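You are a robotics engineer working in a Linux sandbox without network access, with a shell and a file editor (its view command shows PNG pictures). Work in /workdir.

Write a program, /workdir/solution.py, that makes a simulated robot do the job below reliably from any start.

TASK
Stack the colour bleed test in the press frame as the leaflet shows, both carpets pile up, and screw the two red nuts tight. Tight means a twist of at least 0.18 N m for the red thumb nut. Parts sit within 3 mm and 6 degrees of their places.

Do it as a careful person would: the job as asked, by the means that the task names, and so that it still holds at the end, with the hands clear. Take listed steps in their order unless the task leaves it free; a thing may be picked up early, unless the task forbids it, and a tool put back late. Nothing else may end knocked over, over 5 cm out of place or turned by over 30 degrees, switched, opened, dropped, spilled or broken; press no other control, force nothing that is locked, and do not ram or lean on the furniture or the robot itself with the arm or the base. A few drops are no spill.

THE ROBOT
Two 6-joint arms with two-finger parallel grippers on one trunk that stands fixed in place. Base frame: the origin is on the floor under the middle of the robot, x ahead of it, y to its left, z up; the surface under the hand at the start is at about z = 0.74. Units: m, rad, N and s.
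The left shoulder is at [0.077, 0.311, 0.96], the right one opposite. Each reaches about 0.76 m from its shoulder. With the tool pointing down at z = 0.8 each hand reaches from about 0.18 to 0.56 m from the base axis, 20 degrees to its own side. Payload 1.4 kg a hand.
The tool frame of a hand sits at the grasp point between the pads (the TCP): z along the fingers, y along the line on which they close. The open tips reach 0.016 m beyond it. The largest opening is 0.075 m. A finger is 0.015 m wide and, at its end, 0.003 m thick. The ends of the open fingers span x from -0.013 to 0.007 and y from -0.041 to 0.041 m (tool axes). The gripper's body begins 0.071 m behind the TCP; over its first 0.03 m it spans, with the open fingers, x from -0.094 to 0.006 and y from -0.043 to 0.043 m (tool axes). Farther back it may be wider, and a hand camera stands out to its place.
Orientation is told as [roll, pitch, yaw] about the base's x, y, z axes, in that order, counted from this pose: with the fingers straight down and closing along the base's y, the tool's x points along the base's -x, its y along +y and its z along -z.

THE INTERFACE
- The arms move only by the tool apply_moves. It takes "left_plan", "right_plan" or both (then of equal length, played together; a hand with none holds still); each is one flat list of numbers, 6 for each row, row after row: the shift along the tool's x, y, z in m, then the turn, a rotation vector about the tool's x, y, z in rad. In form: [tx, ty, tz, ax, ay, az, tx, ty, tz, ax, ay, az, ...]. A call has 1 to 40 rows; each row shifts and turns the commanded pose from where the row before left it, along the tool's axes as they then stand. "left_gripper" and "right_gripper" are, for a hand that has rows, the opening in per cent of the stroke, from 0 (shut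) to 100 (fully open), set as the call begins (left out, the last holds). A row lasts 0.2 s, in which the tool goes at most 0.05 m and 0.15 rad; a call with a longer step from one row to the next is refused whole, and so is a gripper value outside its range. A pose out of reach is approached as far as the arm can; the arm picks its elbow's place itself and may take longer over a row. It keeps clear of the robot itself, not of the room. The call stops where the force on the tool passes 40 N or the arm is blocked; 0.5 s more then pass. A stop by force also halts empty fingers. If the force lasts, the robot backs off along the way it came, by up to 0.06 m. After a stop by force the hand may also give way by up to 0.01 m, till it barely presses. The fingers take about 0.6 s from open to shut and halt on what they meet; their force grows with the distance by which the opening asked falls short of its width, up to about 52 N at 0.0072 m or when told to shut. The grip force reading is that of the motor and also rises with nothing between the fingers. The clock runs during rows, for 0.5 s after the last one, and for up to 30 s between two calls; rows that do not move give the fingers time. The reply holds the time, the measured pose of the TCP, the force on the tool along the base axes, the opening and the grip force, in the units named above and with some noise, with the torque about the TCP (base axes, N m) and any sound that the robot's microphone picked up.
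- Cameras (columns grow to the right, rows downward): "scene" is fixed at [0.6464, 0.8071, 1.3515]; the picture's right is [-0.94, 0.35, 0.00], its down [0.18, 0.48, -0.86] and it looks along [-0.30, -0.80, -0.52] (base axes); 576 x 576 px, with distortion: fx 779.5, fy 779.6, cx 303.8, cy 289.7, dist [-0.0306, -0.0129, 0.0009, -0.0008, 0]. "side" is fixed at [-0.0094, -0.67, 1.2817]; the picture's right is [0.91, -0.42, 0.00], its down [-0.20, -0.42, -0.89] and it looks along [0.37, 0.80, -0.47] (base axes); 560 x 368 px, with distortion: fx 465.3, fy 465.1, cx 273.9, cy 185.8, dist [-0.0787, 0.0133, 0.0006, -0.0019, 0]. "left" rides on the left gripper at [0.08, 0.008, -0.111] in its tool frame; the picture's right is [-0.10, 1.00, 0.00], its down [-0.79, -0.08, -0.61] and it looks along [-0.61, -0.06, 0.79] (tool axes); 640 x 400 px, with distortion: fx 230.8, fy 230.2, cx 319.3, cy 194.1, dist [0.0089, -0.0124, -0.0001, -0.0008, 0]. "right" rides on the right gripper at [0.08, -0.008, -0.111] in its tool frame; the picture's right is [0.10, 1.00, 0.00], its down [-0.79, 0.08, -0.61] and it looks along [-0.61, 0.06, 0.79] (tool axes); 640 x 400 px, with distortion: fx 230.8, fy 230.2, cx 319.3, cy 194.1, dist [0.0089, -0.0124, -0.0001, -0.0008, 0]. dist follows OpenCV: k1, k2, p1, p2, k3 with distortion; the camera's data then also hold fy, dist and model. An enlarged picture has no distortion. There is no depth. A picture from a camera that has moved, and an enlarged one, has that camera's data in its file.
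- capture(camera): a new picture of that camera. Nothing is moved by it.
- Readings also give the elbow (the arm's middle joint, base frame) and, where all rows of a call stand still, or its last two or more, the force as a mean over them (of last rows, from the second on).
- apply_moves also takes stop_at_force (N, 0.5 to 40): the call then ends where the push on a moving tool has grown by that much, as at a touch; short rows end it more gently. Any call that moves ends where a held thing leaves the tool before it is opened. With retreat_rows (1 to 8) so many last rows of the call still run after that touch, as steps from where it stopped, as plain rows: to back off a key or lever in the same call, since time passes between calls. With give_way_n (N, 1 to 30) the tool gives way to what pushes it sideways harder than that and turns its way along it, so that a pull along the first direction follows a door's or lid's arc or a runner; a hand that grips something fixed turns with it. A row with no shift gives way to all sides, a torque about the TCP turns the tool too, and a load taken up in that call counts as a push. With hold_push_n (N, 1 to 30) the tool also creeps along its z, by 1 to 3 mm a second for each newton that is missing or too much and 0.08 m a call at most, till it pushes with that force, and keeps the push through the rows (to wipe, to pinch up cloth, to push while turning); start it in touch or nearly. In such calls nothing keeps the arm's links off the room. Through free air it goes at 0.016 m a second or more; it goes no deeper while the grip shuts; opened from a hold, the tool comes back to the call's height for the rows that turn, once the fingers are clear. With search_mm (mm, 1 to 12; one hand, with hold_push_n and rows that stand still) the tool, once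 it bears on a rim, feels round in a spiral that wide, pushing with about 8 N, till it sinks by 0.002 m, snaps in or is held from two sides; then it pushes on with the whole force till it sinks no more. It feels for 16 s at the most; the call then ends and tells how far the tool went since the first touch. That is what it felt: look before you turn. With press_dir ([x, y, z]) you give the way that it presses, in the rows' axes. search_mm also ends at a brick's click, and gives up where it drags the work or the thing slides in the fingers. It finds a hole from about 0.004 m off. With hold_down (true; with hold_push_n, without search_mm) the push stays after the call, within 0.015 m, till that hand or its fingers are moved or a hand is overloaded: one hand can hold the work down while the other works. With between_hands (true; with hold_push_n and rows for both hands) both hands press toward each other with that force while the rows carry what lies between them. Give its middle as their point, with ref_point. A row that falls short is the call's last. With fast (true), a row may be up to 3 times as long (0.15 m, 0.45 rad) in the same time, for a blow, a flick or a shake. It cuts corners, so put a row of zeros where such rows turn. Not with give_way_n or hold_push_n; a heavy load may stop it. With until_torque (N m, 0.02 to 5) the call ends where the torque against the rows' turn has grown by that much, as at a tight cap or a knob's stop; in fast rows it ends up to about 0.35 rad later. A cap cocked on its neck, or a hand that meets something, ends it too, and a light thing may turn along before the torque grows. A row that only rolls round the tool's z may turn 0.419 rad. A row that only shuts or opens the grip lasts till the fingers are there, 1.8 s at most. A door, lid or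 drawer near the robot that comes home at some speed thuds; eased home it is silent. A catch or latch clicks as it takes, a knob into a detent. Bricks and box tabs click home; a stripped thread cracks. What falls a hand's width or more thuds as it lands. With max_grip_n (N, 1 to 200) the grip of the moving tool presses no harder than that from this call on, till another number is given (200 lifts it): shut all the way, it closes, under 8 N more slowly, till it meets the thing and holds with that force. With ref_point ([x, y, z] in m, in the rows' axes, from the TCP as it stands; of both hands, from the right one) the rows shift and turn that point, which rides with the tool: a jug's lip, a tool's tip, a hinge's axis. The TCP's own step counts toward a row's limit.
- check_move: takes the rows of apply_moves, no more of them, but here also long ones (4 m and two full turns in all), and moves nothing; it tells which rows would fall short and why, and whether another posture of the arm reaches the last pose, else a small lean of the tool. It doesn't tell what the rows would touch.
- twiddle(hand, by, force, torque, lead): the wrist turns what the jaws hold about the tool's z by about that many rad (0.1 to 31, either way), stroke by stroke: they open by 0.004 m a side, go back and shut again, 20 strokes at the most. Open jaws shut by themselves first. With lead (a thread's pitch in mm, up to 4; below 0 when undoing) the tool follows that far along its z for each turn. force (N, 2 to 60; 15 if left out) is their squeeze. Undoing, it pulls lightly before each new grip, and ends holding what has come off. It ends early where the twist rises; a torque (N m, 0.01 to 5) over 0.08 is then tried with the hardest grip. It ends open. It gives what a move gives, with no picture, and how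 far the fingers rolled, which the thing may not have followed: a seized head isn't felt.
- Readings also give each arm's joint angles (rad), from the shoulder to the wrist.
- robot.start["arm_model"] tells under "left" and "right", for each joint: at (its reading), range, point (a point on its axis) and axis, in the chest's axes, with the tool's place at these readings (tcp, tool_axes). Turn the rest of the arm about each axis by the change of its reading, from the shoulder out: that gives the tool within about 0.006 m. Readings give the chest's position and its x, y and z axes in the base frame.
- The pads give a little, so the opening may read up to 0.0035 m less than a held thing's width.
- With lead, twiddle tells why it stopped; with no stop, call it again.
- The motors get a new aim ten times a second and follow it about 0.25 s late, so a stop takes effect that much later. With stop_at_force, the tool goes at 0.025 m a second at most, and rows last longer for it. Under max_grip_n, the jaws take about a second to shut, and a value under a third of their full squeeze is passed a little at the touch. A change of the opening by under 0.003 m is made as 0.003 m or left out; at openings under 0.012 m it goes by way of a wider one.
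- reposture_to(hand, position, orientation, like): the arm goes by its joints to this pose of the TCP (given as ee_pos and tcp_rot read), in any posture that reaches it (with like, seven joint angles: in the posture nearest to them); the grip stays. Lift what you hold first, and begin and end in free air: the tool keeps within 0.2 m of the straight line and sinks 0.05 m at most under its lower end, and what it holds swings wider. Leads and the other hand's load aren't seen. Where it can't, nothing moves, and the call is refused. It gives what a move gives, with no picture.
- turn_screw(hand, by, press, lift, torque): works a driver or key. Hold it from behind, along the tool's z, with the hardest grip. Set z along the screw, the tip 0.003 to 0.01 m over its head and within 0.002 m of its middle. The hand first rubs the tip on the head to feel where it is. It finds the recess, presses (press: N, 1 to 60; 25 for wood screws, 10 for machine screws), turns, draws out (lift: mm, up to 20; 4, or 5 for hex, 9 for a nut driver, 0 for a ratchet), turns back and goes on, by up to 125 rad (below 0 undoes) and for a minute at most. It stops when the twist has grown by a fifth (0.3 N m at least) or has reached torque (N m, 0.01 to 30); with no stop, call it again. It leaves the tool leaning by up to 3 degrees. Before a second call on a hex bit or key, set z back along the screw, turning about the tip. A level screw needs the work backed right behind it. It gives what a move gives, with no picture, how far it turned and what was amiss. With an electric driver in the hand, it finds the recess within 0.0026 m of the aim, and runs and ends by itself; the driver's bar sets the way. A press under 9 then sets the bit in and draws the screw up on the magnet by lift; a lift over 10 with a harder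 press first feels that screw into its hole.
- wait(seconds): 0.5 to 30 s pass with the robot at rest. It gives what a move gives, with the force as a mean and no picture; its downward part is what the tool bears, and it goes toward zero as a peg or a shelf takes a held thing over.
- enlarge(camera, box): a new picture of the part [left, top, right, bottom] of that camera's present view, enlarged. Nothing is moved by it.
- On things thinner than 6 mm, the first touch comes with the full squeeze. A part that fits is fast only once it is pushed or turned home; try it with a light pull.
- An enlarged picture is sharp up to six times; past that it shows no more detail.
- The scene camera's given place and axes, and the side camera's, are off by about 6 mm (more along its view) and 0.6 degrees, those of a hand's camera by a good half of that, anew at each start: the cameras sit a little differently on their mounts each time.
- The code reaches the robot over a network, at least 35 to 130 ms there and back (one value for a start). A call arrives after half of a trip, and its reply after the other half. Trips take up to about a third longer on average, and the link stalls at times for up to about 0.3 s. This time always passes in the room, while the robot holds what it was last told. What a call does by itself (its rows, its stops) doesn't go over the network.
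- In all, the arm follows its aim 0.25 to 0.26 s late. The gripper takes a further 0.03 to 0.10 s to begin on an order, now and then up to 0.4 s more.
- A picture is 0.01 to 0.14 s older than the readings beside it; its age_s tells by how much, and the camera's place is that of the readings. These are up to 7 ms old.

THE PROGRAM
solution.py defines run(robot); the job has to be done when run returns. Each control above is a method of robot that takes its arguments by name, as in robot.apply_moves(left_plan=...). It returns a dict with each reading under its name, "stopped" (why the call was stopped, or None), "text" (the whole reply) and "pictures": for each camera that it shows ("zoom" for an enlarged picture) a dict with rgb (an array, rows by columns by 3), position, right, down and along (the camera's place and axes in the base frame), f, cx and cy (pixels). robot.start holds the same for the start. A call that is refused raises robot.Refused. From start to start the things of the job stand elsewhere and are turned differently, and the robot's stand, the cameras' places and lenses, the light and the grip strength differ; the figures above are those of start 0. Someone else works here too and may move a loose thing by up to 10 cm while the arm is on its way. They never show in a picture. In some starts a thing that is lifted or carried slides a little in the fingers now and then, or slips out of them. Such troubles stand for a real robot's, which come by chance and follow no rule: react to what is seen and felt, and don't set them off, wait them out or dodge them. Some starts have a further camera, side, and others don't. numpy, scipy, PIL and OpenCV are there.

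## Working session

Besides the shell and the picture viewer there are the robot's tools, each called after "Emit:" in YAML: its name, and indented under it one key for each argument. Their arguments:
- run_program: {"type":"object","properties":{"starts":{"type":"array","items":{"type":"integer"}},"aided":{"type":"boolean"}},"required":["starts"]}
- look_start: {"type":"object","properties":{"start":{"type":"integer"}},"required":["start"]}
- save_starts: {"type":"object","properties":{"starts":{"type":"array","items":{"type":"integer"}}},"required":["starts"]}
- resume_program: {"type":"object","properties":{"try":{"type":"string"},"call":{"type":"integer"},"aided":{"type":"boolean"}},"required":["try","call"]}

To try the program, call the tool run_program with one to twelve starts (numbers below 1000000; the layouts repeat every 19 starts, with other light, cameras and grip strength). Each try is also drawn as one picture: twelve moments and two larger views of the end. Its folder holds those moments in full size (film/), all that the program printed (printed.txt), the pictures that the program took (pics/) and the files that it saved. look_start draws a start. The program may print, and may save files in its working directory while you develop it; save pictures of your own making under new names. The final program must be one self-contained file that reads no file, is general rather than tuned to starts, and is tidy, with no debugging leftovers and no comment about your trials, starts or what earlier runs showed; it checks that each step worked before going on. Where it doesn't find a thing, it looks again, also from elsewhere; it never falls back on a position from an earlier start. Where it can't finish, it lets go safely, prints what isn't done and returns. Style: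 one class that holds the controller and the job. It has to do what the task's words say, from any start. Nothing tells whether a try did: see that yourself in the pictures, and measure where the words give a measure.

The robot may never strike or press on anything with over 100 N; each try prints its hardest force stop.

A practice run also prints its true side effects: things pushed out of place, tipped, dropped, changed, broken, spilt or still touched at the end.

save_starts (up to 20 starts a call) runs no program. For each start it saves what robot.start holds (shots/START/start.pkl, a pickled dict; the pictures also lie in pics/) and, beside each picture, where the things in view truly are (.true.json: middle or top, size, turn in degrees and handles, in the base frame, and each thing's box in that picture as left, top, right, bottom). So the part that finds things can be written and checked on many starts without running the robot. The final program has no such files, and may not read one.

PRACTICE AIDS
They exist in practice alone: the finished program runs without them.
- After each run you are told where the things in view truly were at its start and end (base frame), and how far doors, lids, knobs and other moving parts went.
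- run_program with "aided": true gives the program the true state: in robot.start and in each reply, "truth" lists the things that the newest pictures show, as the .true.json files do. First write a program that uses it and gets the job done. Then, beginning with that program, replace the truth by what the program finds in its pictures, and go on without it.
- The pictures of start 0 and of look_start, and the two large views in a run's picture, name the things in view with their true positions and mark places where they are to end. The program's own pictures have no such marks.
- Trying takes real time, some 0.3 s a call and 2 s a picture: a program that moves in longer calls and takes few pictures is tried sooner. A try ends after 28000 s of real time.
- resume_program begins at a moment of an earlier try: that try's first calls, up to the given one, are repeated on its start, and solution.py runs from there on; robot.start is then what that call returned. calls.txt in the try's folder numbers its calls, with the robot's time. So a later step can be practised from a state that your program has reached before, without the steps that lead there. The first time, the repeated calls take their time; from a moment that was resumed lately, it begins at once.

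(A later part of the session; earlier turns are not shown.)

```bash
cd /workdir; cat core.py
```

```text
"""Stacks the colour bleed test in its press frame and tightens the two thumb nuts.

The arms' readings are some degrees off, so each arm is calibrated on the press frame with its own
hand camera, and every grasp and placement is steered by fitting shape models to fresh pictures.
"""
from contextlib import suppress
from functools import lru_cache
from itertools import product
from types import SimpleNamespace

import cv2
import numpy as np
from scipy.ndimage import maximum_filter1d
from scipy.spatial import ConvexHull
from scipy.spatial.transform import Rotation

# ---------------------------------------------------------------------------------------- geometry

UP = np.array([0.0, 0.0, 1.0])
POINTING_DOWN = np.diag([-1.0, 1.0, -1.0])


def rotation(vector):
    vector = np.asarray(vector, float)
    return Rotation.from_rotvec(vector.reshape(-1, 3)).as_matrix().reshape(vector.shape + (3,))


def rotation_vector(matrix):
    return Rotation.from_matrix(matrix.reshape(-1, 3, 3)).as_rotvec().reshape(matrix.shape[:-1])


def pose(place=(0, 0, 0), axes=np.eye(3)):
    place = np.asarray(place, float)
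    result = np.zeros(np.broadcast_shapes(place.shape[:-1], axes.shape[:-2]) + (4, 4))
    result[..., :3, :3], result[..., :3, 3], result[..., 3, 3] = axes, place, 1
    return result


def turn(axis, angle):
    """Pose that turns about the x (0), y (1) or z (2) axis."""
    return pose(axes=rotation(np.multiply.outer(angle, np.eye(3)[axis])))


def inverse(frame):
    axes = np.swapaxes(frame[..., :3, :3], -1, -2)
    return pose(-(axes @ frame[..., :3, 3:])[..., 0], axes)


def carry(frame, points):
    return points @ np.swapaxes(frame[..., :3, :3], -1, -2) + frame[..., None, :3, 3]


def raised(frame, height):
    return pose(np.multiply.outer(height, UP)) @ frame


def nudged(frame, step):
    return pose(frame[:3, 3] + step[:3], rotation(step[3:]) @ frame[:3, :3])


def offset(frame, origin):
    """Shift and turn, in base axes, that lead from origin to frame."""
    turned = frame[..., :3, :3] @ np.swapaxes(origin[..., :3, :3], -1, -2)
    return np.concatenate([frame[..., :3, 3] - origin[..., :3, 3], rotation_vector(turned)], -1)


def heading(frame):
    return np.arctan2(frame[1, 0], frame[0, 0])


def lean(frame):
    return np.arccos(np.clip(frame[2, 2], -1, 1))


def levelled(frame, height):
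    return pose([*frame[:2, 3], height]) @ turn(2, heading(frame))


def points_of(shape):
    return np.vstack([part.points for part in shape])


def box_around(points, margin):
    low, high = points.min(0) - margin, points.max(0) + margin
    return np.array([(x, y, z) for x in (low[0], high[0]) for y in (low[1], high[1]) for z in (low[2], high[2])])


def hand_pose(place, yaw, tilt=0.0):
    """Fingers down, turned by yaw; tilt leans the wrist over to the camera's side."""
    return pose(place) @ turn(2, yaw) @ pose(axes=POINTING_DOWN) @ turn(1, -np.asarray(tilt))


def camera_pose(picture):
    axes = np.array([picture['right'], picture['down'], picture['along']]).T
    return pose(picture['position'], Rotation.from_matrix(axes).as_matrix())


# -------------------------------------------------------------------------------------- kinematics

def arm_chain(model, chest, side):
    """An arm's joint axes and its tool, with all joints at zero."""
    used = [i for i, (low, high) in enumerate(model['range']) if high > low]
    axes = np.array(model['axis'])[used]
    arm = SimpleNamespace(
        side=side, limits=np.array(model['range'])[used], points=np.array(model['point'])[used] + chest,
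        axes=axes / np.linalg.norm(axes, axis=1)[:, None],
        tool=pose(np.add(model['tcp'], chest), Rotation.from_matrix(np.array(model['tool_axes']).T).as_matrix()))
    arm.tool, arm.points, arm.axes = forward(arm, -np.array(model['at'])[used])
    return arm


def forward(arm, joints):
    """Tool pose, joint points and joint axes at these joint angles."""
    chain, points, axes = pose(np.zeros(joints.shape[:-1] + (3,))), [], []
    for i in range(6):
        points.append(carry(chain, arm.points[i][None])[..., 0, :])
        axes.append(chain[..., :3, :3] @ arm.axes[i])
        turned = rotation(joints[..., i, None] * arm.axes[i])
        chain = chain @ pose(arm.points[i] - turned @ arm.points[i], turned)
    return chain @ arm.tool, np.stack(points, -2), np.stack(axes, -2)


def backward(arm, tool):
    """Joint angles, elbow up, for a tool pose. Out of reach the elbow comes out straight."""
    base, shoulder, elbow, wrist, swivel, roll = arm.points
    upper, fore = elbow[2] - shoulder[2], np.hypot(*(wrist - elbow)[[0, 2]])
    x, z = tool[..., :3, 0], tool[..., :3, 2]
    centre = (tool[..., :3, 3] - abs(arm.tool[1, 3] - base[1]) * z - (arm.tool[0, 3] - roll[0]) * x
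              - [base[0], base[1], shoulder[2]])
    azimuth = np.arctan2(centre[..., 1], centre[..., 0])
    across = np.stack([-np.sin(azimuth), np.cos(azimuth), 0 * azimuth], -1)
    pitch = np.arctan2((z * np.cross(across, UP)).sum(-1), z[..., 2]) % (2 * np.pi)
    out = np.hypot(centre[..., 0], centre[..., 1]) - (shoulder[0] - base[0]) - (swivel[2] - wrist[2]) * np.sin(pitch)
    high = centre[..., 2] - (swivel[2] - wrist[2]) * np.cos(pitch)
    bend = np.arccos(np.clip((out ** 2 + high ** 2 - upper ** 2 - fore ** 2) / (2 * upper * fore), -1, 1))
    second = np.arctan2(out, high) - np.arctan2(fore * np.sin(bend), upper + fore * np.cos(bend))
    third = bend + np.arctan2(elbow[0] - wrist[0], wrist[2] - elbow[2])
    hinge = np.cross(across, z)
    twist = np.arctan2((np.cross(x, hinge) * z).sum(-1), (x * hinge).sum(-1))
    swing = np.arcsin(np.clip((z * across).sum(-1), -1, 1))
    return np.stack([-arm.side * azimuth, second, third, pitch - second - third,
                     np.pi / 2 + arm.side * swing, arm.side * twist], -1)


def joints_for(arm, tool):
    joints = backward(arm, tool)
    return 2 * joints - backward(arm, forward(arm, joints)[0])


STRETCHED = 0.42


def within_reach(arm, joints, margin=0.06):
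    return (((joints > arm.limits[:, 0] + margin) & (joints < arm.limits[:, 1] - margin)).all(-1)
            & (joints[..., 2] > STRETCHED + margin) & (joints[..., 2] < 2.6))


def paced(arm, knots, speed):
    """Joint angles, one set a row, along straight legs between knots, with a soft start and end."""
    fine = np.vstack([knots[:1]] + [np.linspace(a, b, 9)[1:] for a, b in zip(knots, knots[1:])])
    tools = forward(arm, fine)[0]
    steps = offset(tools[1:], tools[:-1])
    lengths = np.maximum(np.linalg.norm(steps[:, :3], axis=1) / speed, np.linalg.norm(steps[:, 3:], axis=1) / 0.125)
    along = np.r_[0, np.cumsum(lengths + 1e-9)]
    count = int(np.ceil(along[-1])) + 2 * (along[-1] > 2)
    pace = np.minimum(np.minimum(np.arange(count) + 1, count - np.arange(count)) / 3, 1)
    marks = np.cumsum(pace) / pace.sum() * along[-1]
    return np.stack([np.interp(marks, along, column) for column in fine.T], 1)


def gravity_torques(arm, joints, payload):
    tool, points, axes = forward(arm, joints)
    masses = [(1.2, points[..., 2, :], 2), (1.0, points[..., 3, :], 3),
              (1.1, carry(tool, np.array([[-0.04, 0, -0.13]]))[..., 0, :], 6), (payload, tool[..., :3, 3], 6)]
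    torques = np.zeros(joints.shape)
    for mass, place, borne_by in masses:
        levers = (np.cross(UP, place[..., None, :] - points) * axes).sum(-1)
        torques[..., :borne_by] += (9.81 * np.asarray(mass)[..., None] * levers)[..., :borne_by]
    return torques


MIDDLE_POSTURE = np.array([0.4, 0.7, 1.3, 0.8, 1.5, 0.0])


def corrected(arm, errors, joints, ways, payload):
    """The true tool pose, given the joints' zeros, gains, flex and backlash, and the gripper's and arm's seats."""
    zeros, gains, flex, backlash, seat, foot = np.split(errors, 6, -1)
    true_joints = (joints + zeros + gains * (joints - MIDDLE_POSTURE) + flex * gravity_torques(arm, joints, payload)
                   - backlash * ways)
    foot = pose(arm.points[0] + foot[..., :3], rotation(foot[..., 3:])) @ pose(-arm.points[0])
    return foot @ forward(arm, true_joints)[0] @ pose(seat[..., :3], rotation(seat[..., 3:]))


# ------------------------------------------------------------------------------------------ shapes

NOTHING, DARK, METAL, RED, BLUE, AMBER, FELT, PLAIN, HAND = range(9)


def solid(corners, material, weight=1.0, spacing=0.003, above=-1.0):
    """A convex solid: its planes, and samples of those edges that lie higher than `above`."""
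    corners = np.array(corners, float)
    hull = ConvexHull(corners)
    normals, samples = hull.equations[:, :3], [np.zeros((0, 13))]
    for i, triangle in enumerate(hull.simplices):
        for k, j in enumerate(hull.neighbors[i]):
            if j > i and normals[i] @ normals[j] < 1 - 1e-6:
                a, b = corners[np.delete(triangle, k)]
                length = np.linalg.norm(b - a)
                count = max(1, round(length / spacing))
                shared = np.r_[(b - a) / length, normals[i], normals[j], weight * min(1, 2 * length / count / spacing)]
                samples.append(np.c_[a + np.outer((np.arange(count) + 0.5) / count, b - a), np.tile(shared, (count, 1))])
    samples = np.vstack(samples)
    return SimpleNamespace(points=np.vstack([corners[::1 + len(corners) // 32], samples[::1 + len(samples) // 120, :3]]),
                           planes=np.unique(hull.equations.round(6), axis=0), material=material,
                           edges=samples[(samples[:, 2] > above) & (samples[:, 12] > 0)])


def block(xs, ys, zs, material, **options):
    return solid([(x, y, z) for x in xs for y in ys for z in zs], material, **options)


def slab(half_width, half_length, zs, material, x=0.0, **options):
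    return block((x - half_width, x + half_width), (-half_length, half_length), zs, material, **options)


def drum(radii, zs, material, y=0.0, sides=32, **options):
    """A round solid with one radius, or with a radius for each height."""
    angles = np.arange(sides) * 2 * np.pi / sides
    return solid([(r * np.cos(a), y + r * np.sin(a), z) for r, z in np.broadcast(radii, zs) for a in angles], material, **options)


PLATE_TOP, GUIDE_TOP, THREAD_TOP, STUD_TOP, STUD_Y = 0.015, 0.051, 0.070, 0.086, 0.072
BAR_THICKNESS, BAR_TOP = 0.01, 0.062
TIP = 0.016
OPENING = 0.075


def frame_shape():
    shape, floor = [slab(0.0415, 0.0893, (0, 0.0145), METAL, spacing=0.005, above=0.0144)], 0.0157
    for end in (1, -1):
        shape.append(block((-0.0267, 0.0267), (end * 0.0512, end * 0.0548), (floor, GUIDE_TOP), DARK))
        for side in (1, -1):
            shape.append(block((side * 0.0233, side * 0.0267), (end * 0.0374, end * 0.0548), (floor, GUIDE_TOP), DARK))
        shape.append(drum((0.0039, 0.0039, 0.003), (floor, 0.0845, STUD_TOP), METAL, end * STUD_Y, sides=20, weight=0.7))
    return shape


def carpet_shape(colour):
    return [slab(0.021, 0.0487, (0.0035, 0.0083), colour, spacing=0.002), slab(0.022, 0.05, (0, 0.003), PLAIN, weight=0)]


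def plate_shape():
    return [slab(0.0218, 0.0496, (0.0006, 0.0059), AMBER, spacing=0.002)]


def felt_shape(width=0.044):
    return [slab(width / 2, 0.05, (0, 0.0057), FELT, spacing=0.002)]


def bar_shape():
    top = BAR_THICKNESS - 0.0001
    return [slab(0.0219, 0.0879, (0.0006, top), METAL), drum(0.005, (top, 0.0272), METAL, sides=20, weight=0.4)] + [
        drum(0.0048, (top - 1e-4, top + 5e-5), DARK, end * STUD_Y, sides=20, weight=2, above=top) for end in (1, -1)]


def load_shape():
    return [drum(0.0248, (0.0008, 0.0402), DARK, sides=64), drum(0.008, (0.0402, 0.0512), DARK),
            drum(0.0117, (0.0512, 0.0616), DARK)]


def nut_shape():
    return [drum(0.0138, (0.008, 0.0198), RED, sides=48, spacing=0.0015), drum(0.0084, (0.0007, 0.008), RED),
            drum(0.0044, (0.0197, 0.01985), DARK, sides=24, weight=0.5, above=0.0198, spacing=0.0015)]


FINGER = [(0.0, -0.004, 0.0, 0.00285), (0.025, -0.026, 0.00035, 0.0075), (0.072, -0.064, 0.003, 0.027)]


def finger_shape(opening, material, margin=0.0, cut=0.0, **options):
    """Both fingers, cut short by some length. FINGER lists height over the tip, back edge, inner face and outer face."""
    shape = []
    for side in (1, -1):
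        rings = [[(x, side * (y + opening / 2), TIP - max(height, cut) + margin) for x in (0.006 + margin, back - margin)
                  for y in (inner - margin, outer + margin)] for height, back, inner, outer in FINGER]
        shape += [solid(low + high, material, **options) for low, high in zip(rings, rings[1:])]
    return shape


@lru_cache(maxsize=64)
def hand_shape(opening, margin=0.0, cut=0.0):
    return finger_shape(opening, HAND, margin, cut, spacing=0.004) + [
        slab(0.035 + margin, opening / 2 + 0.026, (-0.072, -0.056), HAND, x=-0.029, spacing=0.008),
        slab(0.05 + margin, 0.044, (-0.2, -0.071), HAND, x=-0.044, spacing=0.015),
        block((0, 0.097), (-0.021, 0.021), (-0.128, -0.098), HAND, spacing=0.008)]


def finger_tips(opening):
    return np.array([(x, y, TIP) for x in (0.006, FINGER[0][1]) for y in (opening / 2, -opening / 2)])


def distance(shape, points):
    return np.min([(points @ part.planes[:, :3].T + part.planes[:, 3]).max(-1).min(-1) for part in shape], 0)


def clearance(shape, places, scene, most=0.05):
    """The least gap between a shape at each of some poses and a scene of (shape, pose) pairs."""
    gaps, own = np.full(len(places), most), points_of(shape)
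    for other, place in scene:
        relative, theirs = inverse(place) @ places, points_of(other)
        moved = carry(relative, own)
        near = ((moved.max(1) > theirs.min(0) - most) & (moved.min(1) < theirs.max(0) + most)).all(1)
        if near.any():
            gaps[near] = np.min([gaps[near], distance(other, moved[near]),
                                 distance(shape, carry(inverse(relative[near]), theirs))], 0)
    return gaps


# ------------------------------------------------------------------------------------------ vision

EDGE_SIGNS = {AMBER: (0, 0, -1), BLUE: (0, 0, 1), RED: (0, 1, 0), DARK: (-1, 0, 0)}


def prepared(picture, camera, blinds):
    """An undistorted picture in channels of brightness, redness and blueness, with its camera and the robot's parts."""
    lens = np.array([[picture['f'], 0, picture['cx']], [0, picture.get('fy', picture['f']), picture['cy']], [0, 0, 1]])
    rgb = np.ascontiguousarray(picture['rgb'])
    if picture.get('dist') is not None:
        rgb = cv2.undistort(rgb, lens, np.array(picture['dist'], float))
    red, green, blue = cv2.split(cv2.GaussianBlur(rgb.astype(np.float32), (0, 0), 0.8))
    total = red + green + blue + 30
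    channels = cv2.merge([total / 3, 2 * (red - green) / total, 3 * (blue - (red + green) / 2) / total])
    tints = cv2.merge([np.log(total / 3), np.log((red + 8) / (green + 8)), np.log((blue + 8) / (green + 8))])
    return SimpleNamespace(rgb=rgb, channels=channels, tints=tints, focal=lens[[0, 1], [0, 1]], centre=lens[:2, 2],
                           camera=camera, blinds=blinds)


def pixels(view, points):
    local = carry(inverse(view.camera), points)
    return local[:, :2] / np.maximum(local[:, 2:], 1e-3) * view.focal + view.centre, local[:, 2]


def inside(view, spots, border=3):
    return ((spots > border) & (spots < np.array(view.rgb.shape[1::-1]) - 1 - border)).all(-1)


def sample(image, spots):
    spots = spots.astype(np.float32)
    return cv2.remap(image, spots[..., 0], spots[..., 1], cv2.INTER_LINEAR, borderMode=cv2.BORDER_REPLICATE)


def cast(view, scene, spots):
    """Depth, material and surface normal met at each pixel, in a scene of (shape, pose) pairs."""
    rays = np.c_[(spots - view.centre) / view.focal, np.ones(len(spots))] @ view.camera[:3, :3].T
    depth, material, normal = np.full(len(rays), np.inf), np.zeros(len(rays), int), np.zeros((len(rays), 3))
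    for shape, place in scene:
        eye, local = carry(inverse(place), view.camera[None, :3, 3])[0], rays @ place[:3, :3]
        for part in shape:
            rate = local @ part.planes[:, :3].T + 1e-12
            crossing = -(part.planes @ np.r_[eye, 1]) / rate
            entries = np.where(rate < 0, crossing, -np.inf)
            entry = entries.max(1)
            hit = (entry > 0) & (entry < depth) & (entry < np.where(rate < 0, np.inf, crossing).min(1))
            depth[hit], material[hit] = entry[hit], part.material
            normal[hit] = part.planes[entries[hit].argmax(1), :3]
    return depth, material, normal


def outline(view, shape, place, others):
    """The edge points of a shape that the view should show, and how they move with the shape's pose."""
    edges = np.vstack([part.edges for part in shape])
    to_eye = carry(inverse(place), view.camera[None, :3, 3]) - edges[:, :3]
    first, second = (to_eye * edges[:, 6:9]).sum(1) > 0, (to_eye * edges[:, 9:12]).sum(1) > 0
    edges = edges[(first != second) | (first & ((edges[:, 6:9] * edges[:, 9:12]).sum(1) < 0.8))]
    points = carry(place, edges[:, :3])
    spots, depth = pixels(view, points)
    along = pixels(view, points + 1e-4 * edges[:, 3:6] @ place[:3, :3].T)[0] - spots
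    length = np.linalg.norm(along, axis=1) + 1e-9
    normals = np.c_[-along[:, 1], along[:, 0]] / length[:, None]
    weights = edges[:, 12] * np.clip(length * depth / (1e-4 * view.focal[0]), 0, 1)
    scene = [(shape, place)] + others + view.blinds
    met, material, face = (a.reshape((3, len(spots)) + a.shape[1:]) for a in cast(
        view, scene, np.vstack([spots - 1.5 * normals, spots + 1.5 * normals, spots])))
    creased = ((face[0] * face[1]).sum(1) < 0.8) & np.isin(material[0], (METAL, FELT))
    keep = (inside(view, spots) & (depth > 0.02) & (met[2] > depth - 0.001) & (material != HAND).all(0)
            & ((material[0] != material[1]) | creased))
    slope = np.c_[normals * view.focal, -(normals * (spots - view.centre)).sum(1)] / depth[:, None]
    slope = slope @ view.camera[:3, :3].T
    return SimpleNamespace(view=view, spots=spots[keep], normals=normals[keep], sides=material[:2, keep],
                           weights=weights[keep], slopes=np.c_[slope, np.cross(points - place[:3, 3], slope)][keep])


def outlines(views, shape, place, others):
    """The outlines in those views that show a shape, with all their points' slopes and weights."""
    lines = [line for line in (outline(view, shape, place, others) for view in views) if len(line.spots) >= 10]
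    return (lines, np.vstack([np.zeros((0, 6))] + [line.slopes for line in lines]),
            np.concatenate([[]] + [line.weights + 1e-9 for line in lines]))


def edge_strengths(line, reach):
    """How much each pixel across each outline point looks like the expected edge."""
    steps = np.arange(-reach - 1, reach + 2)[None, :, None] * line.normals[:, None]
    along = line.normals[:, ::-1] * [1, -1]
    strips = sum(sample(line.view.channels, (line.spots + k * along)[:, None] + steps) for k in (-2, 0, 2)) / 3
    change = strips[:, 2:] - strips[:, :-2]
    change[..., 0] *= 1.7 / (cv2.blur(strips[..., 0], (15, 1))[:, 1:-1] + 10)
    strengths = np.linalg.norm(change, axis=2)
    for material, sign in EDGE_SIGNS.items():
        for side, way in zip(line.sides, (-1, 1)):
            strengths[side == material] = np.maximum(0, way * change[side == material] @ np.array(sign, np.float32))
    return strengths


def edge_candidates(strengths):
    """Offsets and merits of the four clearest edges across each outline point."""
    middle = strengths[:, 1:-1]
    peaks = np.where((middle > strengths[:, :-2]) & (middle >= strengths[:, 2:]), middle, 0)
    rows, best = np.arange(len(peaks))[:, None], np.argsort(-peaks, 1)[:, :4]
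    before, at, after = (strengths[rows, best + k] for k in range(3))
    shift = np.clip(0.5 * (before - after) / np.minimum(before - 2 * at + after, -1e-9), -0.5, 0.5)
    height = peaks[rows, best]
    merit = (height / (height + 0.05)) ** 2 * np.sqrt(height / (height[:, :1] + 1e-9))
    return best + 1 + shift - strengths.shape[1] // 2, merit


def spread(shift, turned, axes=np.eye(3)):
    """Square root of a pose's covariance, from its deviations along and about some axes."""
    result = np.zeros((6, 6))
    result[:3, :3], result[3:, 3:] = axes * shift, axes * turned
    return result


def hunt(views, shape, place, others, doubt):
    """The pose, among many drawn from the doubt about it, whose outline lies best on edges."""
    lines, slopes, weights = outlines(views, shape, place, others)
    if not lines:
        return place
    pick, random = slice(None, None, 1 + len(weights) // 300), np.random.default_rng(0)
    slopes = slopes[pick] @ doubt
    reach = int(np.clip(3 * np.linalg.norm(slopes, axis=1).max(), 5, 150))
    strengths = np.vstack([edge_strengths(line, reach) for line in lines])[pick]
    strengths = strengths / (strengths + 0.15)
    best = np.zeros((1, 6))
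    for width, keep in zip(np.geomspace(1.1, 0.06, 6), (100, 60, 40, 20, 10, 1)):
        tries = np.vstack([best, best[random.integers(len(best), size=3000)] + random.normal(0, width, (3000, 6))])
        slack = 1 + 2 * int(width * reach / 15)
        widened = cv2.blur(maximum_filter1d(strengths, slack, axis=1), (slack + 2, 1))
        found = np.take_along_axis(widened, np.clip((slopes @ tries.T).round().astype(int) + reach, 0, 2 * reach), 1)
        best = tries[np.argsort(0.003 * (tries ** 2).sum(1) - np.average(found, 0, weights[pick]))[:keep]]
    return nudged(place, doubt @ best[0])


def fit(views, shape, guess, others, doubt):
    """Fits a shape's pose to some views. The score is the share of its outline found on edges."""
    place = hunt(views, shape, guess, others, doubt)
    if np.linalg.norm(offset(place, guess) * [1, 1, 1, 0.05, 0.05, 0.05]) > 0.004:
        place = hunt(views, shape, place, others, doubt / 3)
    prior = np.linalg.inv(doubt @ doubt.T)
    for reach in (7, 4, 2.5):
        lines, slopes, weights = outlines(views, shape, place, others)
        if not lines:
            return SimpleNamespace(pose=guess, score=0.0, count=0)
        offsets, merits = edge_candidates(np.vstack([edge_strengths(line, int(1.5 * reach) + 2) for line in lines]))
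        step, drift = np.zeros(6), offset(place, guess)
        for width in np.geomspace(0.7 * reach, 0.35 * reach, 6):
            odds = merits * np.exp(-0.5 * ((offsets - (slopes @ step)[:, None]) / width) ** 2)
            support = odds.sum(1) / (odds.sum(1) + 0.1)
            aims = (odds * offsets).sum(1) / (odds.sum(1) + 1e-12)
            pull = slopes.T * weights * support * 0.2 / width ** 2
            information = pull @ slopes
            step = np.linalg.solve(information + prior, pull @ aims - prior @ drift)
        place = nudged(place, step)
    return SimpleNamespace(pose=place, score=np.average(support, weights=weights), count=len(weights), information=information)


def best_of(fits, enough=1.0):
    """The best of some fits, or the first that is good enough."""
    best = SimpleNamespace(score=-1.0)
    for found in fits:
        best = max(best, found, key=lambda item: item.score)
        if best.score > enough:
            break
    return best


GRID_STEP = 0.003
GRID = np.stack(np.meshgrid(np.arange(0.13, 0.8, GRID_STEP), np.arange(-0.48, 0.48, GRID_STEP), indexing='ij'), -1)


def top_view(view, height):
    """A view's tints on a level grid at some height, and where on the grid they can be seen."""
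    spots, depth = pixels(view, np.c_[GRID.reshape(-1, 2), np.full(GRID[..., 0].size, height)])
    spots, depth = spots.reshape(GRID.shape), depth.reshape(GRID.shape[:2])
    if not hasattr(view, 'free'):
        coarse = np.stack(np.meshgrid(*(np.arange(2, size, 4) for size in view.rgb.shape[1::-1])), -1)
        hidden = cast(view, view.blinds, coarse.reshape(-1, 2))[1].reshape(coarse.shape[:2]) == HAND
        view.free = cv2.resize(1 - cv2.dilate(hidden.astype(np.float32), None, iterations=2), view.rgb.shape[1::-1])
    return sample(view.tints, spots), inside(view, spots) & (depth > 0.02) & (sample(view.free, spots) > 0.9)


def likeness(tints, colour):
    return np.exp(-0.5 * (((tints - colour[0]) / colour[1]) ** 2).sum(-1) ** 2 / 4)


def shows(views, kind, place):
    """Whether some view shows a kind's colour where the top of a thing of that kind would be."""
    points = carry(place, np.c_[kind.probes[0], np.full(len(kind.probes[0]), kind.top)])
    return any(likeness(sample(view.tints, pixels(view, points)[0][None]) - view.table, kind.colour).mean() > 0.4
               for view in views if inside(view, pixels(view, points)[0]).all())


def oblong_probes(half_width, half_length):
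    """Probe points within an oblong, and in a group outside each of its sides."""
    marks = np.linspace(-1, 1, 5)
    inner = [(x * (half_width - 0.005), y * (half_length - 0.006)) for x in marks[::2] for y in marks]
    outer = [[(side * (half_width + 0.007), 0.8 * half_length * mark) for mark in marks] for side in (1, -1)] + [
        [(0.7 * half_width * mark, side * (half_length + 0.007)) for mark in marks] for side in (1, -1)]
    return np.array(inner), np.array(outer), np.radians(np.arange(-90, 90, 4))


def ring_probes(inner_radius, outer_radius):
    ring = np.stack([np.cos(np.arange(16) * np.pi / 8), np.sin(np.arange(16) * np.pi / 8)], 1)
    return ring * inner_radius, ring[None] * outer_radius, np.zeros(1)


def candidates(views, kind, foot, count=4):
    """The places where the views, laid over each other, best show a kind of thing standing at some height."""
    total, weight = np.zeros(GRID.shape[:2]), np.full(GRID.shape[:2], 1e-6)
    for view in views:
        tints, seen = top_view(view, foot + kind.top)
        share = seen / (((GRID - view.camera[:2, 3]) ** 2).sum(-1) + 0.05) ** 2
        total, weight = total + share * likeness(tints - view.table, kind.colour), weight + share
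    merged = np.where(weight > 1e-3, total / weight, 0.3).astype(np.float32)
    cells = np.argwhere(cv2.blur(merged * (weight > 1e-3), (7, 7)) > 0.35)[:, ::-1]
    cells = cells[::1 + len(cells) // 30000]
    if not len(cells):
        return []
    inner, outer, yaws = kind.probes
    scores = []
    for yaw in yaws:
        values = [sample(merged, cells[:, None] + (points @ turn(2, yaw)[:2, :2].T)[:, ::-1] / GRID_STEP).mean(1)
                  for points in [inner, *outer]]
        scores.append(values[0] - 0.5 * np.max(values[1:], 0) - 0.5 * np.mean(values[1:], 0))
    places, best, found = GRID[cells[:, 1], cells[:, 0]], np.max(scores, 0), []
    while len(found) < count and best.max() > 0.25:
        i = best.argmax()
        found.append((best[i], pose([*places[i], foot]) @ turn(2, yaws[np.argmax(scores, 0)[i]])))
        best = np.where(np.linalg.norm(places - places[i], axis=1) < 0.027, 0, best)
    return found
```

```bash
cd /workdir; cat job_a.py
```

```text
# --------------------------------------------------------------------------------------------- job

TABLE = 0.74
REST_TOP = 0.012
WRIST_RADIUS = 0.07
JOINT_STIFFNESS = np.array([80.0, 80, 80, 40, 20, 20])
RUN_UP = np.array([0.018, 0.028, 0.028, 0.018, 0.018, 0.018])
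ARM_ERRORS = np.r_[[0] * 12, [0, 0.001, 0, 0.015, 0.025, 0], [0.002, 0.001, 0, 0, 0.001, 0], [0] * 9, [0, -0.008, 0]]
ARM_DOUBT = np.r_[[0.03, 0.02, 0.025, 0.04, 0.03, 0.05], [0.007] * 6, [0, 0.002, 0.004, 0.015, 0.015, 0.005],
                  [0.001] * 6, [0.001] * 3, [0.006] * 3, [0.002] * 3, [0.007, 0.007, 0]]
FRAME_DOUBT = np.array([0.05, 0.05, 0.002, 0, 0, 0.2])
FRAME_VIEWS = [(0, 0, 0, 0.17), (40, 15, 0, 0.16), (20, 25, 0.7, 0.18), (-10, 10, -0.8, 0.18), (-45, -10, 0, 0.14),
               (-45, 35, 0, 0.16), (-90, 5, 0.6, 0.17), (-90, 30, 0, 0.17), (-90, 15, 0, 0.13)]
TABLE_VIEWS = [(0.42, 0.20, 0.96, 0, 10), (0.37, 0.02, 0.95, -70, 15), (0.33, 0.24, 0.95, -90, 5), (0.30, 0.18, 0.94, 0, -8)]


def kind(name, shape, colour, latitude, top, probes, **more):
    return SimpleNamespace(name=name, shape=shape, colour=np.array([colour, latitude]), top=top, probes=probes,
                           hover=points_of(shape)[:, 2].max() + 0.03, **more)


LEANING, ROLLING = (np.radians([18]), np.arange(4) * np.pi / 2), (np.radians([90, 57, 28]), np.arange(12) * np.pi / 6)
PAD = dict(probes=oblong_probes(0.022, 0.05), width=0.044, grip_foot=0.001, grip_force=14, mass=0.0, symmetry=2,
           grip_yaws=np.radians([90, 270]), grip_shifts=np.arange(-3, 4) * 0.008, feet=(REST_TOP, 0), tumbles=LEANING)
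ROUND = dict(grip_yaws=np.arange(24) * np.pi / 12, grip_shifts=np.zeros(1), feet=(0,))
FRAME = kind('press frame', frame_shape(), (-0.3, -0.06, 0.16), (1.1, 0.07, 0.055), 0.014, oblong_probes(0.042, 0.09))
LEAFLET = kind('leaflet', [solid([(x, y, z) for x, z in ((0, 0), (0.193, 0.265), (0.193, 0)) for y in (-0.6, 0.6)], PLAIN,
                                 spacing=0.05)], (0.25, -0.06, 0.12), (0.4, 0.07, 0.05), 0.0,
               (np.array([(x, y) for x in (0.003, 0.009) for y in np.linspace(-0.18, 0.18, 13)]),
                np.array([[(-0.005, y) for y in np.linspace(-0.18, 0.18, 13)]]), np.radians(np.arange(-24, 25, 1.5))))
RED_CARPET = kind('red carpet', carpet_shape(RED), (-0.8, 0.55, 0.16), (0.45, 0.2, 0.09), 0.01, **PAD)
BLUE_CARPET = kind('blue carpet', carpet_shape(BLUE), (-0.7, -0.17, 0.53), (0.5, 0.12, 0.16), 0.01, **PAD)
FELT_PAD = kind('white felt', felt_shape(), (0.3, -0.06, 0.125), (0.3, 0.07, 0.045), 0.006, **PAD)
AMBER_PLATE = kind('amber plate', plate_shape(), (-0.12, 0.17, -0.85), (0.45, 0.15, 0.3), 0.006, **PAD)
BAR = kind('pressure bar', bar_shape(), (0.15, -0.07, 0.17), (0.45, 0.07, 0.06), BAR_THICKNESS, oblong_probes(0.022, 0.088),
           width=0.01, grip_foot=BAR_THICKNESS + 0.003, grip_force=40, mass=0.17, symmetry=2, tumbles=LEANING, **ROUND)
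LOAD = kind('press load', load_shape(), (-0.95, -0.06, 0.16), (0.4, 0.09, 0.1), 0.04, ring_probes(0.018, 0.034),
            width=0.05, grip_foot=0.012, grip_force=200, mass=0.65, symmetry=24, tumbles=ROLLING, **ROUND)
NUT = kind('thumb nut', nut_shape(), (-0.4, 0.78, 0.04), (0.45, 0.28, 0.1), 0.02, ring_probes(0.009, 0.021),
           width=0.028, grip_foot=0.004, grip_force=20, mass=0.0, symmetry=24, tumbles=ROLLING, **ROUND)
# The leaflet's order: each part, its seat's y and z in the frame, and the height of the guides, studs or peg that take it.
STACK = [(RED_CARPET, 0, PLATE_TOP, GUIDE_TOP), (FELT_PAD, 0, 0.025, GUIDE_TOP), (AMBER_PLATE, 0, 0.031, GUIDE_TOP),
         (BLUE_CARPET, 0, 0.037, GUIDE_TOP), (FELT_PAD, 0, 0.0465, GUIDE_TOP), (BAR, 0, BAR_TOP - BAR_THICKNESS, STUD_TOP),
         (LOAD, 0, BAR_TOP, BAR_TOP + 0.018), (NUT, STUD_Y, THREAD_TOP, STUD_TOP), (NUT, -STUD_Y, THREAD_TOP, STUD_TOP)]
FREE_TURNS = 6.7
TIGHT = 0.35
ATTEMPTS = 8
RAILS = [block((-0.04, 0.04), (end * 0.03, end * 0.04), (0, REST_TOP), PLAIN, spacing=0.01) for end in (1, -1)]
NEXT_STATION = [block((-0.01, 0.2), (0.385, 0.6), (0, 0.11), PLAIN, spacing=0.01)]
LINK, ELBOW = ([slab(half, half, (-half, half), HAND, spacing=half)] for half in (0.05, 0.07))
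TRUNK = [block((-0.1, 0.145), (-0.41, 0.41), (0.793, 0.858), HAND, spacing=0.01)] + [
    block((0.02, 0.12), (side * 0.25, side * 0.35), (0.858, 1.0), HAND, spacing=0.02) for side in (1, -1)]


class Trouble(Exception):
    """A step did not work out."""


class BleedTestJob:
    def __init__(self, robot):
        self.robot, self.reading = robot, robot.start
        self.hands = [self.new_hand('left', 1), self.new_hand('right', -1)]
        self.frame, self.frame_guess, self.frame_lost = None, None, False
        self.things = [SimpleNamespace(kind=part, shape=part.shape, target=pose((0, y, z)), entry=rim - z, pose=None,
                                       lost=True, seat=None, turns=0.0) for part, y, z, rim in STACK]
        self.table = ([block((0, 1), (-1, 1), (TABLE - 0.2, TABLE), PLAIN, spacing=1)], np.eye(4))
        self.trunk = [([part], np.eye(4)) for part in TRUNK]
        self.fixtures, self.rails = [], []

    def new_hand(self, name, side):
        start = self.robot.start
        hand = SimpleNamespace(
            name=name, side=side, arm=arm_chain(start['arm_model'][name], start['chest position'], side),
            errors=ARM_ERRORS, sightings=[], ways=np.zeros(6), payload=0.0, held=None, grip=None, opening=OPENING,
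            parked=False)
        hand.command = hand.goal = self.read_pose(hand)
        hand.joints = joints_for(hand.arm, hand.command)
        hand.mount = hand.stated_mount = inverse(hand.command) @ camera_pose(start['pictures'][name])
        return hand

    def other(self, hand):
        return self.hands[hand is self.hands[0]]

    # ----------------------------------------------------------------------------- the arms' true poses

    def read_pose(self, hand):
        axes = Rotation.from_euler('xyz', self.reading[hand.name + '_tcp_rot']).as_matrix() @ POINTING_DOWN
        return pose(self.reading[hand.name + '_ee_pos'], axes)

    def note_pose(self, hand, read):
        """Takes over a pose read from the motors, and tells how far the tool has moved."""
        before, hand.joints = hand.joints, joints_for(hand.arm, read)
        hand.ways = np.clip(hand.ways + (hand.joints - before) / 0.002, -1, 1)
        return np.linalg.norm(read[:3, 3] - forward(hand.arm, before)[0][:3, 3])

    def tool(self, hand, joints=None):
        """Where the tool truly is at these joint readings, or at the present ones."""
        return corrected(hand.arm, hand.errors, hand.joints if joints is None else joints, hand.ways, hand.payload)

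    def aim(self, hand, tool):
        """The joint readings that put the tool truly at this pose."""
        joints = wanted = backward(hand.arm, tool)
        for _ in range(4):
            joints = joints + wanted - backward(hand.arm, self.tool(hand, joints))
        return joints

    def reach(self, hand, tool):
        """The joint readings for a pose that the hand is to go to, if that is not too far away."""
        joints = self.aim(hand, tool)
        if (joints[..., 2] < STRETCHED).any():
            raise Trouble(f'the {hand.name} hand cannot reach that far')
        return joints

    def calibrate(self):
        """Fits both arms' errors and the frame's pose to all sightings of the frame."""
        doubt, count = np.r_[FRAME_DOUBT, ARM_DOUBT, ARM_DOUBT], len(ARM_DOUBT)
        expected = np.r_[np.zeros(6), ARM_ERRORS, ARM_ERRORS]

        def misfits(errors):
            frames = pose(self.frame_guess[:3, 3] + errors[:, :3], rotation(errors[:, 3:6]) @ self.frame_guess[:3, :3])
            parts = []
            for i, hand in enumerate(self.hands):
                if hand.sightings:
                    joints, ways, seen, whitening = map(np.array, zip(*hand.sightings))
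                    own = errors[:, None, 6 + i * count:6 + (i + 1) * count]
                    found = corrected(hand.arm, own, joints, ways, 0.0) @ hand.mount @ seen
                    parts.append((whitening @ offset(found, frames[:, None])[..., None])[..., 0])
            return np.concatenate(parts, 1)

        scaled = np.r_[offset(self.frame, self.frame_guess), self.hands[0].errors, self.hands[1].errors]
        scaled = (scaled - expected) / np.maximum(doubt, 1e-9)
        for round_ in range(4):
            values = misfits(expected + (scaled + 1e-3 * np.eye(len(doubt) + 1, len(doubt), -1)) * doubt)
            trust = 1 / np.sqrt(1 + (round_ > 1) * (values[0] ** 2).sum(1, keepdims=True) / 25)
            slopes = ((values[1:] - values[0]) * trust).reshape(len(doubt), -1) / 1e-3
            scaled -= np.linalg.solve(slopes @ slopes.T + np.eye(len(doubt)), slopes @ (values[0] * trust).ravel() + scaled)
        frame_step, self.hands[0].errors, self.hands[1].errors = np.split(expected + scaled * doubt, [6, 6 + count])
        self.frame = nudged(self.frame_guess, frame_step)

    # ------------------------------------------------------------------------------------------ moving

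    def note(self, hand, reading):
        self.reading, hand.opening = reading, reading[hand.name + '_gripper_width']
        return self.note_pose(hand, self.read_pose(hand))

    def send(self, hand, commands, opening=None, **options):
        """Leads the commanded pose through these poses. Tells whether the call ran to its end."""
        rows = options[hand.name + '_plan'] = []
        reached = hand.command
        for command in commands:
            step = offset(inverse(reached) @ command, np.eye(4)).round(4)
            reached = reached @ pose(step[:3], rotation(step[3:]))
            rows += step.tolist()
        if opening is not None:
            options[hand.name + '_gripper'] = float(np.clip(100 * opening / OPENING, 0, 100))
        try:
            self.note(hand, self.robot.apply_moves(**options))
        except self.robot.Refused as refusal:
            raise Trouble(f'a move was refused: {refusal}') from refusal
        finished = not self.reading['stopped'] and 'out of reach' not in self.reading['text']
        hand.command = reached if finished else self.read_pose(hand)
        hand.parked = False
        if 'left the tool' in (self.reading['stopped'] or ''):
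            self.note(hand, self.robot.wait(seconds=1.5))
        self.check_held(hand)
        return finished

    def check_held(self, hand):
        if hand.held and hand.opening < 0.7 * hand.held.kind.width:
            raise Trouble(f'the {self.forget_held(hand).kind.name} slipped out of the fingers')

    def forget_held(self, hand):
        thing = hand.held
        thing.pose, thing.shape, hand.held, hand.payload = self.place_of(thing), thing.kind.shape, None, 0.0
        return thing

    def squeeze(self, hand, opening, **options):
        self.send(hand, hand.command[None], opening, **options)

    def lead(self, hand, knots, speed, **options):
        """Leads the commanded pose through a list of joint angles."""
        knots = np.vstack([joints_for(hand.arm, hand.command), knots])
        commands = forward(hand.arm, paced(hand.arm, knots, speed))[0]
        return all(self.send(hand, rows, **options) for rows in np.array_split(commands, 1 + len(commands) // 40))

    def follow(self, hand, path, speed=0.03, **options):
        """Moves through a list of joint readings, allowing for the sag under the payload."""
        path = np.atleast_2d(path)
        sag = (gravity_torques(hand.arm, path, hand.payload) - gravity_torques(hand.arm, path, 0.0)) / JOINT_STIFFNESS
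        hand.goal = self.tool(hand, path[-1])
        return self.lead(hand, path - sag, speed, **options)

    def command_for(self, hand, tool):
        """The joint angles to command for a near pose, if the arm goes on lagging as it does now."""
        return joints_for(hand.arm, hand.command) + self.reach(hand, tool) - hand.joints

    def descend(self, hand, goal, gain=0.7, speed=0.01):
        """Moves straight to a near goal, making up for a share of the lag behind the last goal.

        It never turns back upward, for the joints' friction would swallow the next steps down.
        """
        change = offset(goal, hand.goal) + gain * offset(hand.goal, self.tool(hand))
        change[2] = min(change[2], 0)
        hand.goal = goal
        self.lead(hand, self.command_for(hand, nudged(self.tool(hand), change)), speed)

    def wiggle(self, hand, radius, sink):
        """Circles about the commanded pose with a slight twist while sinking, so that what the hand holds can slip home."""
        angles = np.arange(1, 25) * np.pi / 6
        swell = radius * np.minimum(1, 2 * np.sin(angles / 4))
        circle = np.c_[np.cos(angles), np.sin(angles), np.zeros((24, 3)), 3 * np.sin(1.5 * angles)] * swell[:, None]
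        circle[:, 2] = -sink * angles / angles[-1]
        self.send(hand, np.array([nudged(hand.command, point) for point in circle]))

    # ------------------------------------------------------------------------------------------ seeing

    def snap(self, hand, points=None):
        """A picture from the hand's camera at rest, enlarged on some points if they are given."""
        for _ in range(4):
            if self.note(hand, self.robot.wait(seconds=0.5)) < 0.0008:
                break
        self.check_held(hand)
        if points is None:
            picture = self.robot.capture(camera=hand.name)['pictures'][hand.name]
        else:
            lens = self.robot.start['pictures'][hand.name]
            local = carry(inverse(self.tool(hand) @ hand.mount), points)
            spots = local[:, :2] / np.maximum(local[:, 2:], 0.02) * lens['f'] + [lens['cx'], lens['cy']]
            size = np.array(lens['rgb'].shape[1::-1])
            low, high = np.clip(spots.min(0) - 8, 0, size), np.clip(spots.max(0) + 8, 0, size)
            half = size * np.clip(max(((high - low) / size).max(), 0.048 / local[:, 2].mean()), 0.18, 1) / 2
            middle = np.clip((low + high) / 2, half, size - half)
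            box = np.r_[middle - half, middle + half].round().astype(int).tolist()
            picture = self.robot.enlarge(camera=hand.name, box=box)['pictures']['zoom']
        self.note_pose(hand, camera_pose(picture) @ inverse(hand.stated_mount))
        return prepared(picture, self.tool(hand) @ hand.mount, self.blinds())

    def close_up(self, hand, shape, place, margin):
        return self.snap(hand, carry(place, box_around(points_of(shape), margin)))

    def overview(self, hand):
        """A whole picture, ready to be searched for things."""
        view = self.snap(hand)
        tints, seen = top_view(view, TABLE)
        bare = seen & (abs(GRID[..., 0] - 0.39) < 0.11) & (abs(GRID[..., 1]) < 0.33)
        view.table = np.median(tints[bare if bare.sum() > 500 else seen], 0)
        return view

    def place_of(self, thing):
        for hand in self.hands:
            if hand.held is thing:
                return self.tool(hand) @ hand.grip
        if thing.seat is not None:
            return self.frame @ thing.seat
        return None if thing.lost else thing.pose

    def parts(self, without=None):
        """Shapes and poses of the frame and of all parts whose places are known."""
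        listed = [(FRAME, FRAME.shape, self.frame)] + [(t, t.shape, self.place_of(t)) for t in self.things]
        return [(shape, place) for item, shape, place in listed if item is not without and place is not None]

    def blinds(self):
        """The parts of the robot that can hide things from a camera."""
        return self.trunk + [(hand_shape(hand.opening, 0.0015), self.tool(hand)) for hand in self.hands if not hand.parked]

    def sight_fingers(self, hand):
        """Where the fingers lie from where the camera's mount puts them, in tool axes."""
        shape = finger_shape(hand.opening, DARK, spacing=0.0015, above=-0.04)
        view = self.snap(hand, carry(self.tool(hand), box_around(np.vstack([part.edges[:, :3] for part in shape]), 0.004)))
        view.blinds = []
        found = fit([view], shape, self.tool(hand), [], spread([0.003] * 3, [0.003] * 3))
        return (inverse(self.tool(hand)) @ found.pose)[:3, 3]

    # ------------------------------------------------------------------------------------- first looks

    def station(self, hand, place, yaw, tilt, sight=(0, 0, 0)):
        """Goes where a line of sight from the tool meets a place, leaning over further if the reach needs it."""
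        for more in range(0, 31, 5):
            turned = hand_pose(place, np.radians(yaw) * hand.side, np.radians(tilt + more))
            away = turned[:3, :3] @ [sight[0], sight[1] * hand.side, 1]
            joints = self.aim(hand, pose(away * sight[2] / away[2]) @ turned)
            if within_reach(hand.arm, joints) and self.room(hand, joints[None], hand_shape(OPENING), self.obstacles()) > 0.015:
                with suppress(Trouble):
                    self.travel(hand, self.tool(hand, joints), opening=OPENING)
                    return True
        return False

    def tour(self, hand):
        """Yields views of the table from several places."""
        for x, y, z, yaw, tilt in TABLE_VIEWS:
            if self.station(hand, (x, y * hand.side, z), yaw, tilt):
                yield self.overview(hand)

    def find_frame(self, hand):
        for view in self.tour(hand):
            best = best_of(fit([view], FRAME.shape, place, [], spread([0.012] * 3, [0.04, 0.04, 0.08]))
                           for _, place in candidates([view], FRAME, TABLE))
            if best.score > 0.7:
                flipped = self.frame is not None and abs(offset(best.pose, self.frame)[5]) > np.pi / 2
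                return best.pose @ turn(2, np.pi * flipped)
        raise Trouble(f'the {hand.name} camera did not find the press frame')

    def learn_arm(self, hand):
        """Looks at the frame from several sides, to calibrate the arm and its camera."""
        fingers, expected = [], self.find_frame(hand)
        if self.frame is None:
            self.frame = self.frame_guess = levelled(expected, TABLE)
        for yaw, tilt, aside, height in FRAME_VIEWS:
            if not self.station(hand, [*expected[:2, 3], TABLE], yaw, tilt, (0.3, aside, height)):
                continue
            wide = 1 / (1 + len(hand.sightings)) ** 0.6
            view = self.close_up(hand, FRAME.shape, expected, 0.02 * wide)
            found = fit([view], FRAME.shape, expected, [], spread([0.012 * wide] * 3, [0.04 * wide] * 3))
            if found.score > 0.7:
                covariance = np.linalg.inv(found.information + np.eye(6)) + np.diag([0.0003 ** 2] * 3 + [0.002 ** 2] * 3)
                hand.sightings.append((hand.joints, hand.ways, inverse(view.camera) @ found.pose,
                                       np.linalg.inv(np.linalg.cholesky(covariance))))
                self.calibrate()
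                expected = self.frame
            if len(fingers) < 3:
                fingers.append(self.sight_fingers(hand))
        if len(hand.sightings) < 4:
            raise Trouble(f'the {hand.name} camera could not make out the press frame')
        hand.mount = pose(-np.median(fingers, 0)) @ hand.mount
        self.calibrate()
        hand.arm.limits[3, 1] -= max(0.0, hand.errors[3] + 0.06)  # the wrist meets its stop by its true angle

    def survey(self):
        """Calibrates the arms, and notes where the parts, their rests and the leaflet stand."""
        views = []
        for hand in self.hands:
            self.learn_arm(hand)
            views += self.tour(hand)
            self.fixtures = [(LEAFLET.shape, place) for _, place in candidates(views, LEAFLET, TABLE, 1)]
            self.fixtures.append((NEXT_STATION, pose(self.frame[:3, 3])))
        self.frame_guess = self.frame
        for thing in self.things:
            for place in self.likely_places(thing, views, thing.kind.feet[:1])[:1]:
                thing.pose, thing.lost = place, False
                if thing.kind.feet[0] == REST_TOP:
                    self.rails.append((RAILS, raised(place, -REST_TOP)))
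        left, right = self.things[-2:]
        if not right.lost and left.pose[1, 3] < right.pose[1, 3]:
            left.pose, right.pose = right.pose, left.pose

    def likely_places(self, thing, views, feet):
        """Places that look like the thing and are taken neither by another part nor by a fixture."""
        found = sorted((item for foot in feet for item in candidates(views, thing.kind, TABLE + foot)), key=lambda item: -item[0])
        taken = self.parts(thing) + self.fixtures
        columns = (np.array([[*place[:2, 3], TABLE + height] for height in (0.003, REST_TOP + 0.003)]) for _, place in found)
        return [place for (_, place), column in zip(found, columns)
                if all(distance(shape, carry(inverse(other), column)) > 0.005 for shape, other in taken)]
```

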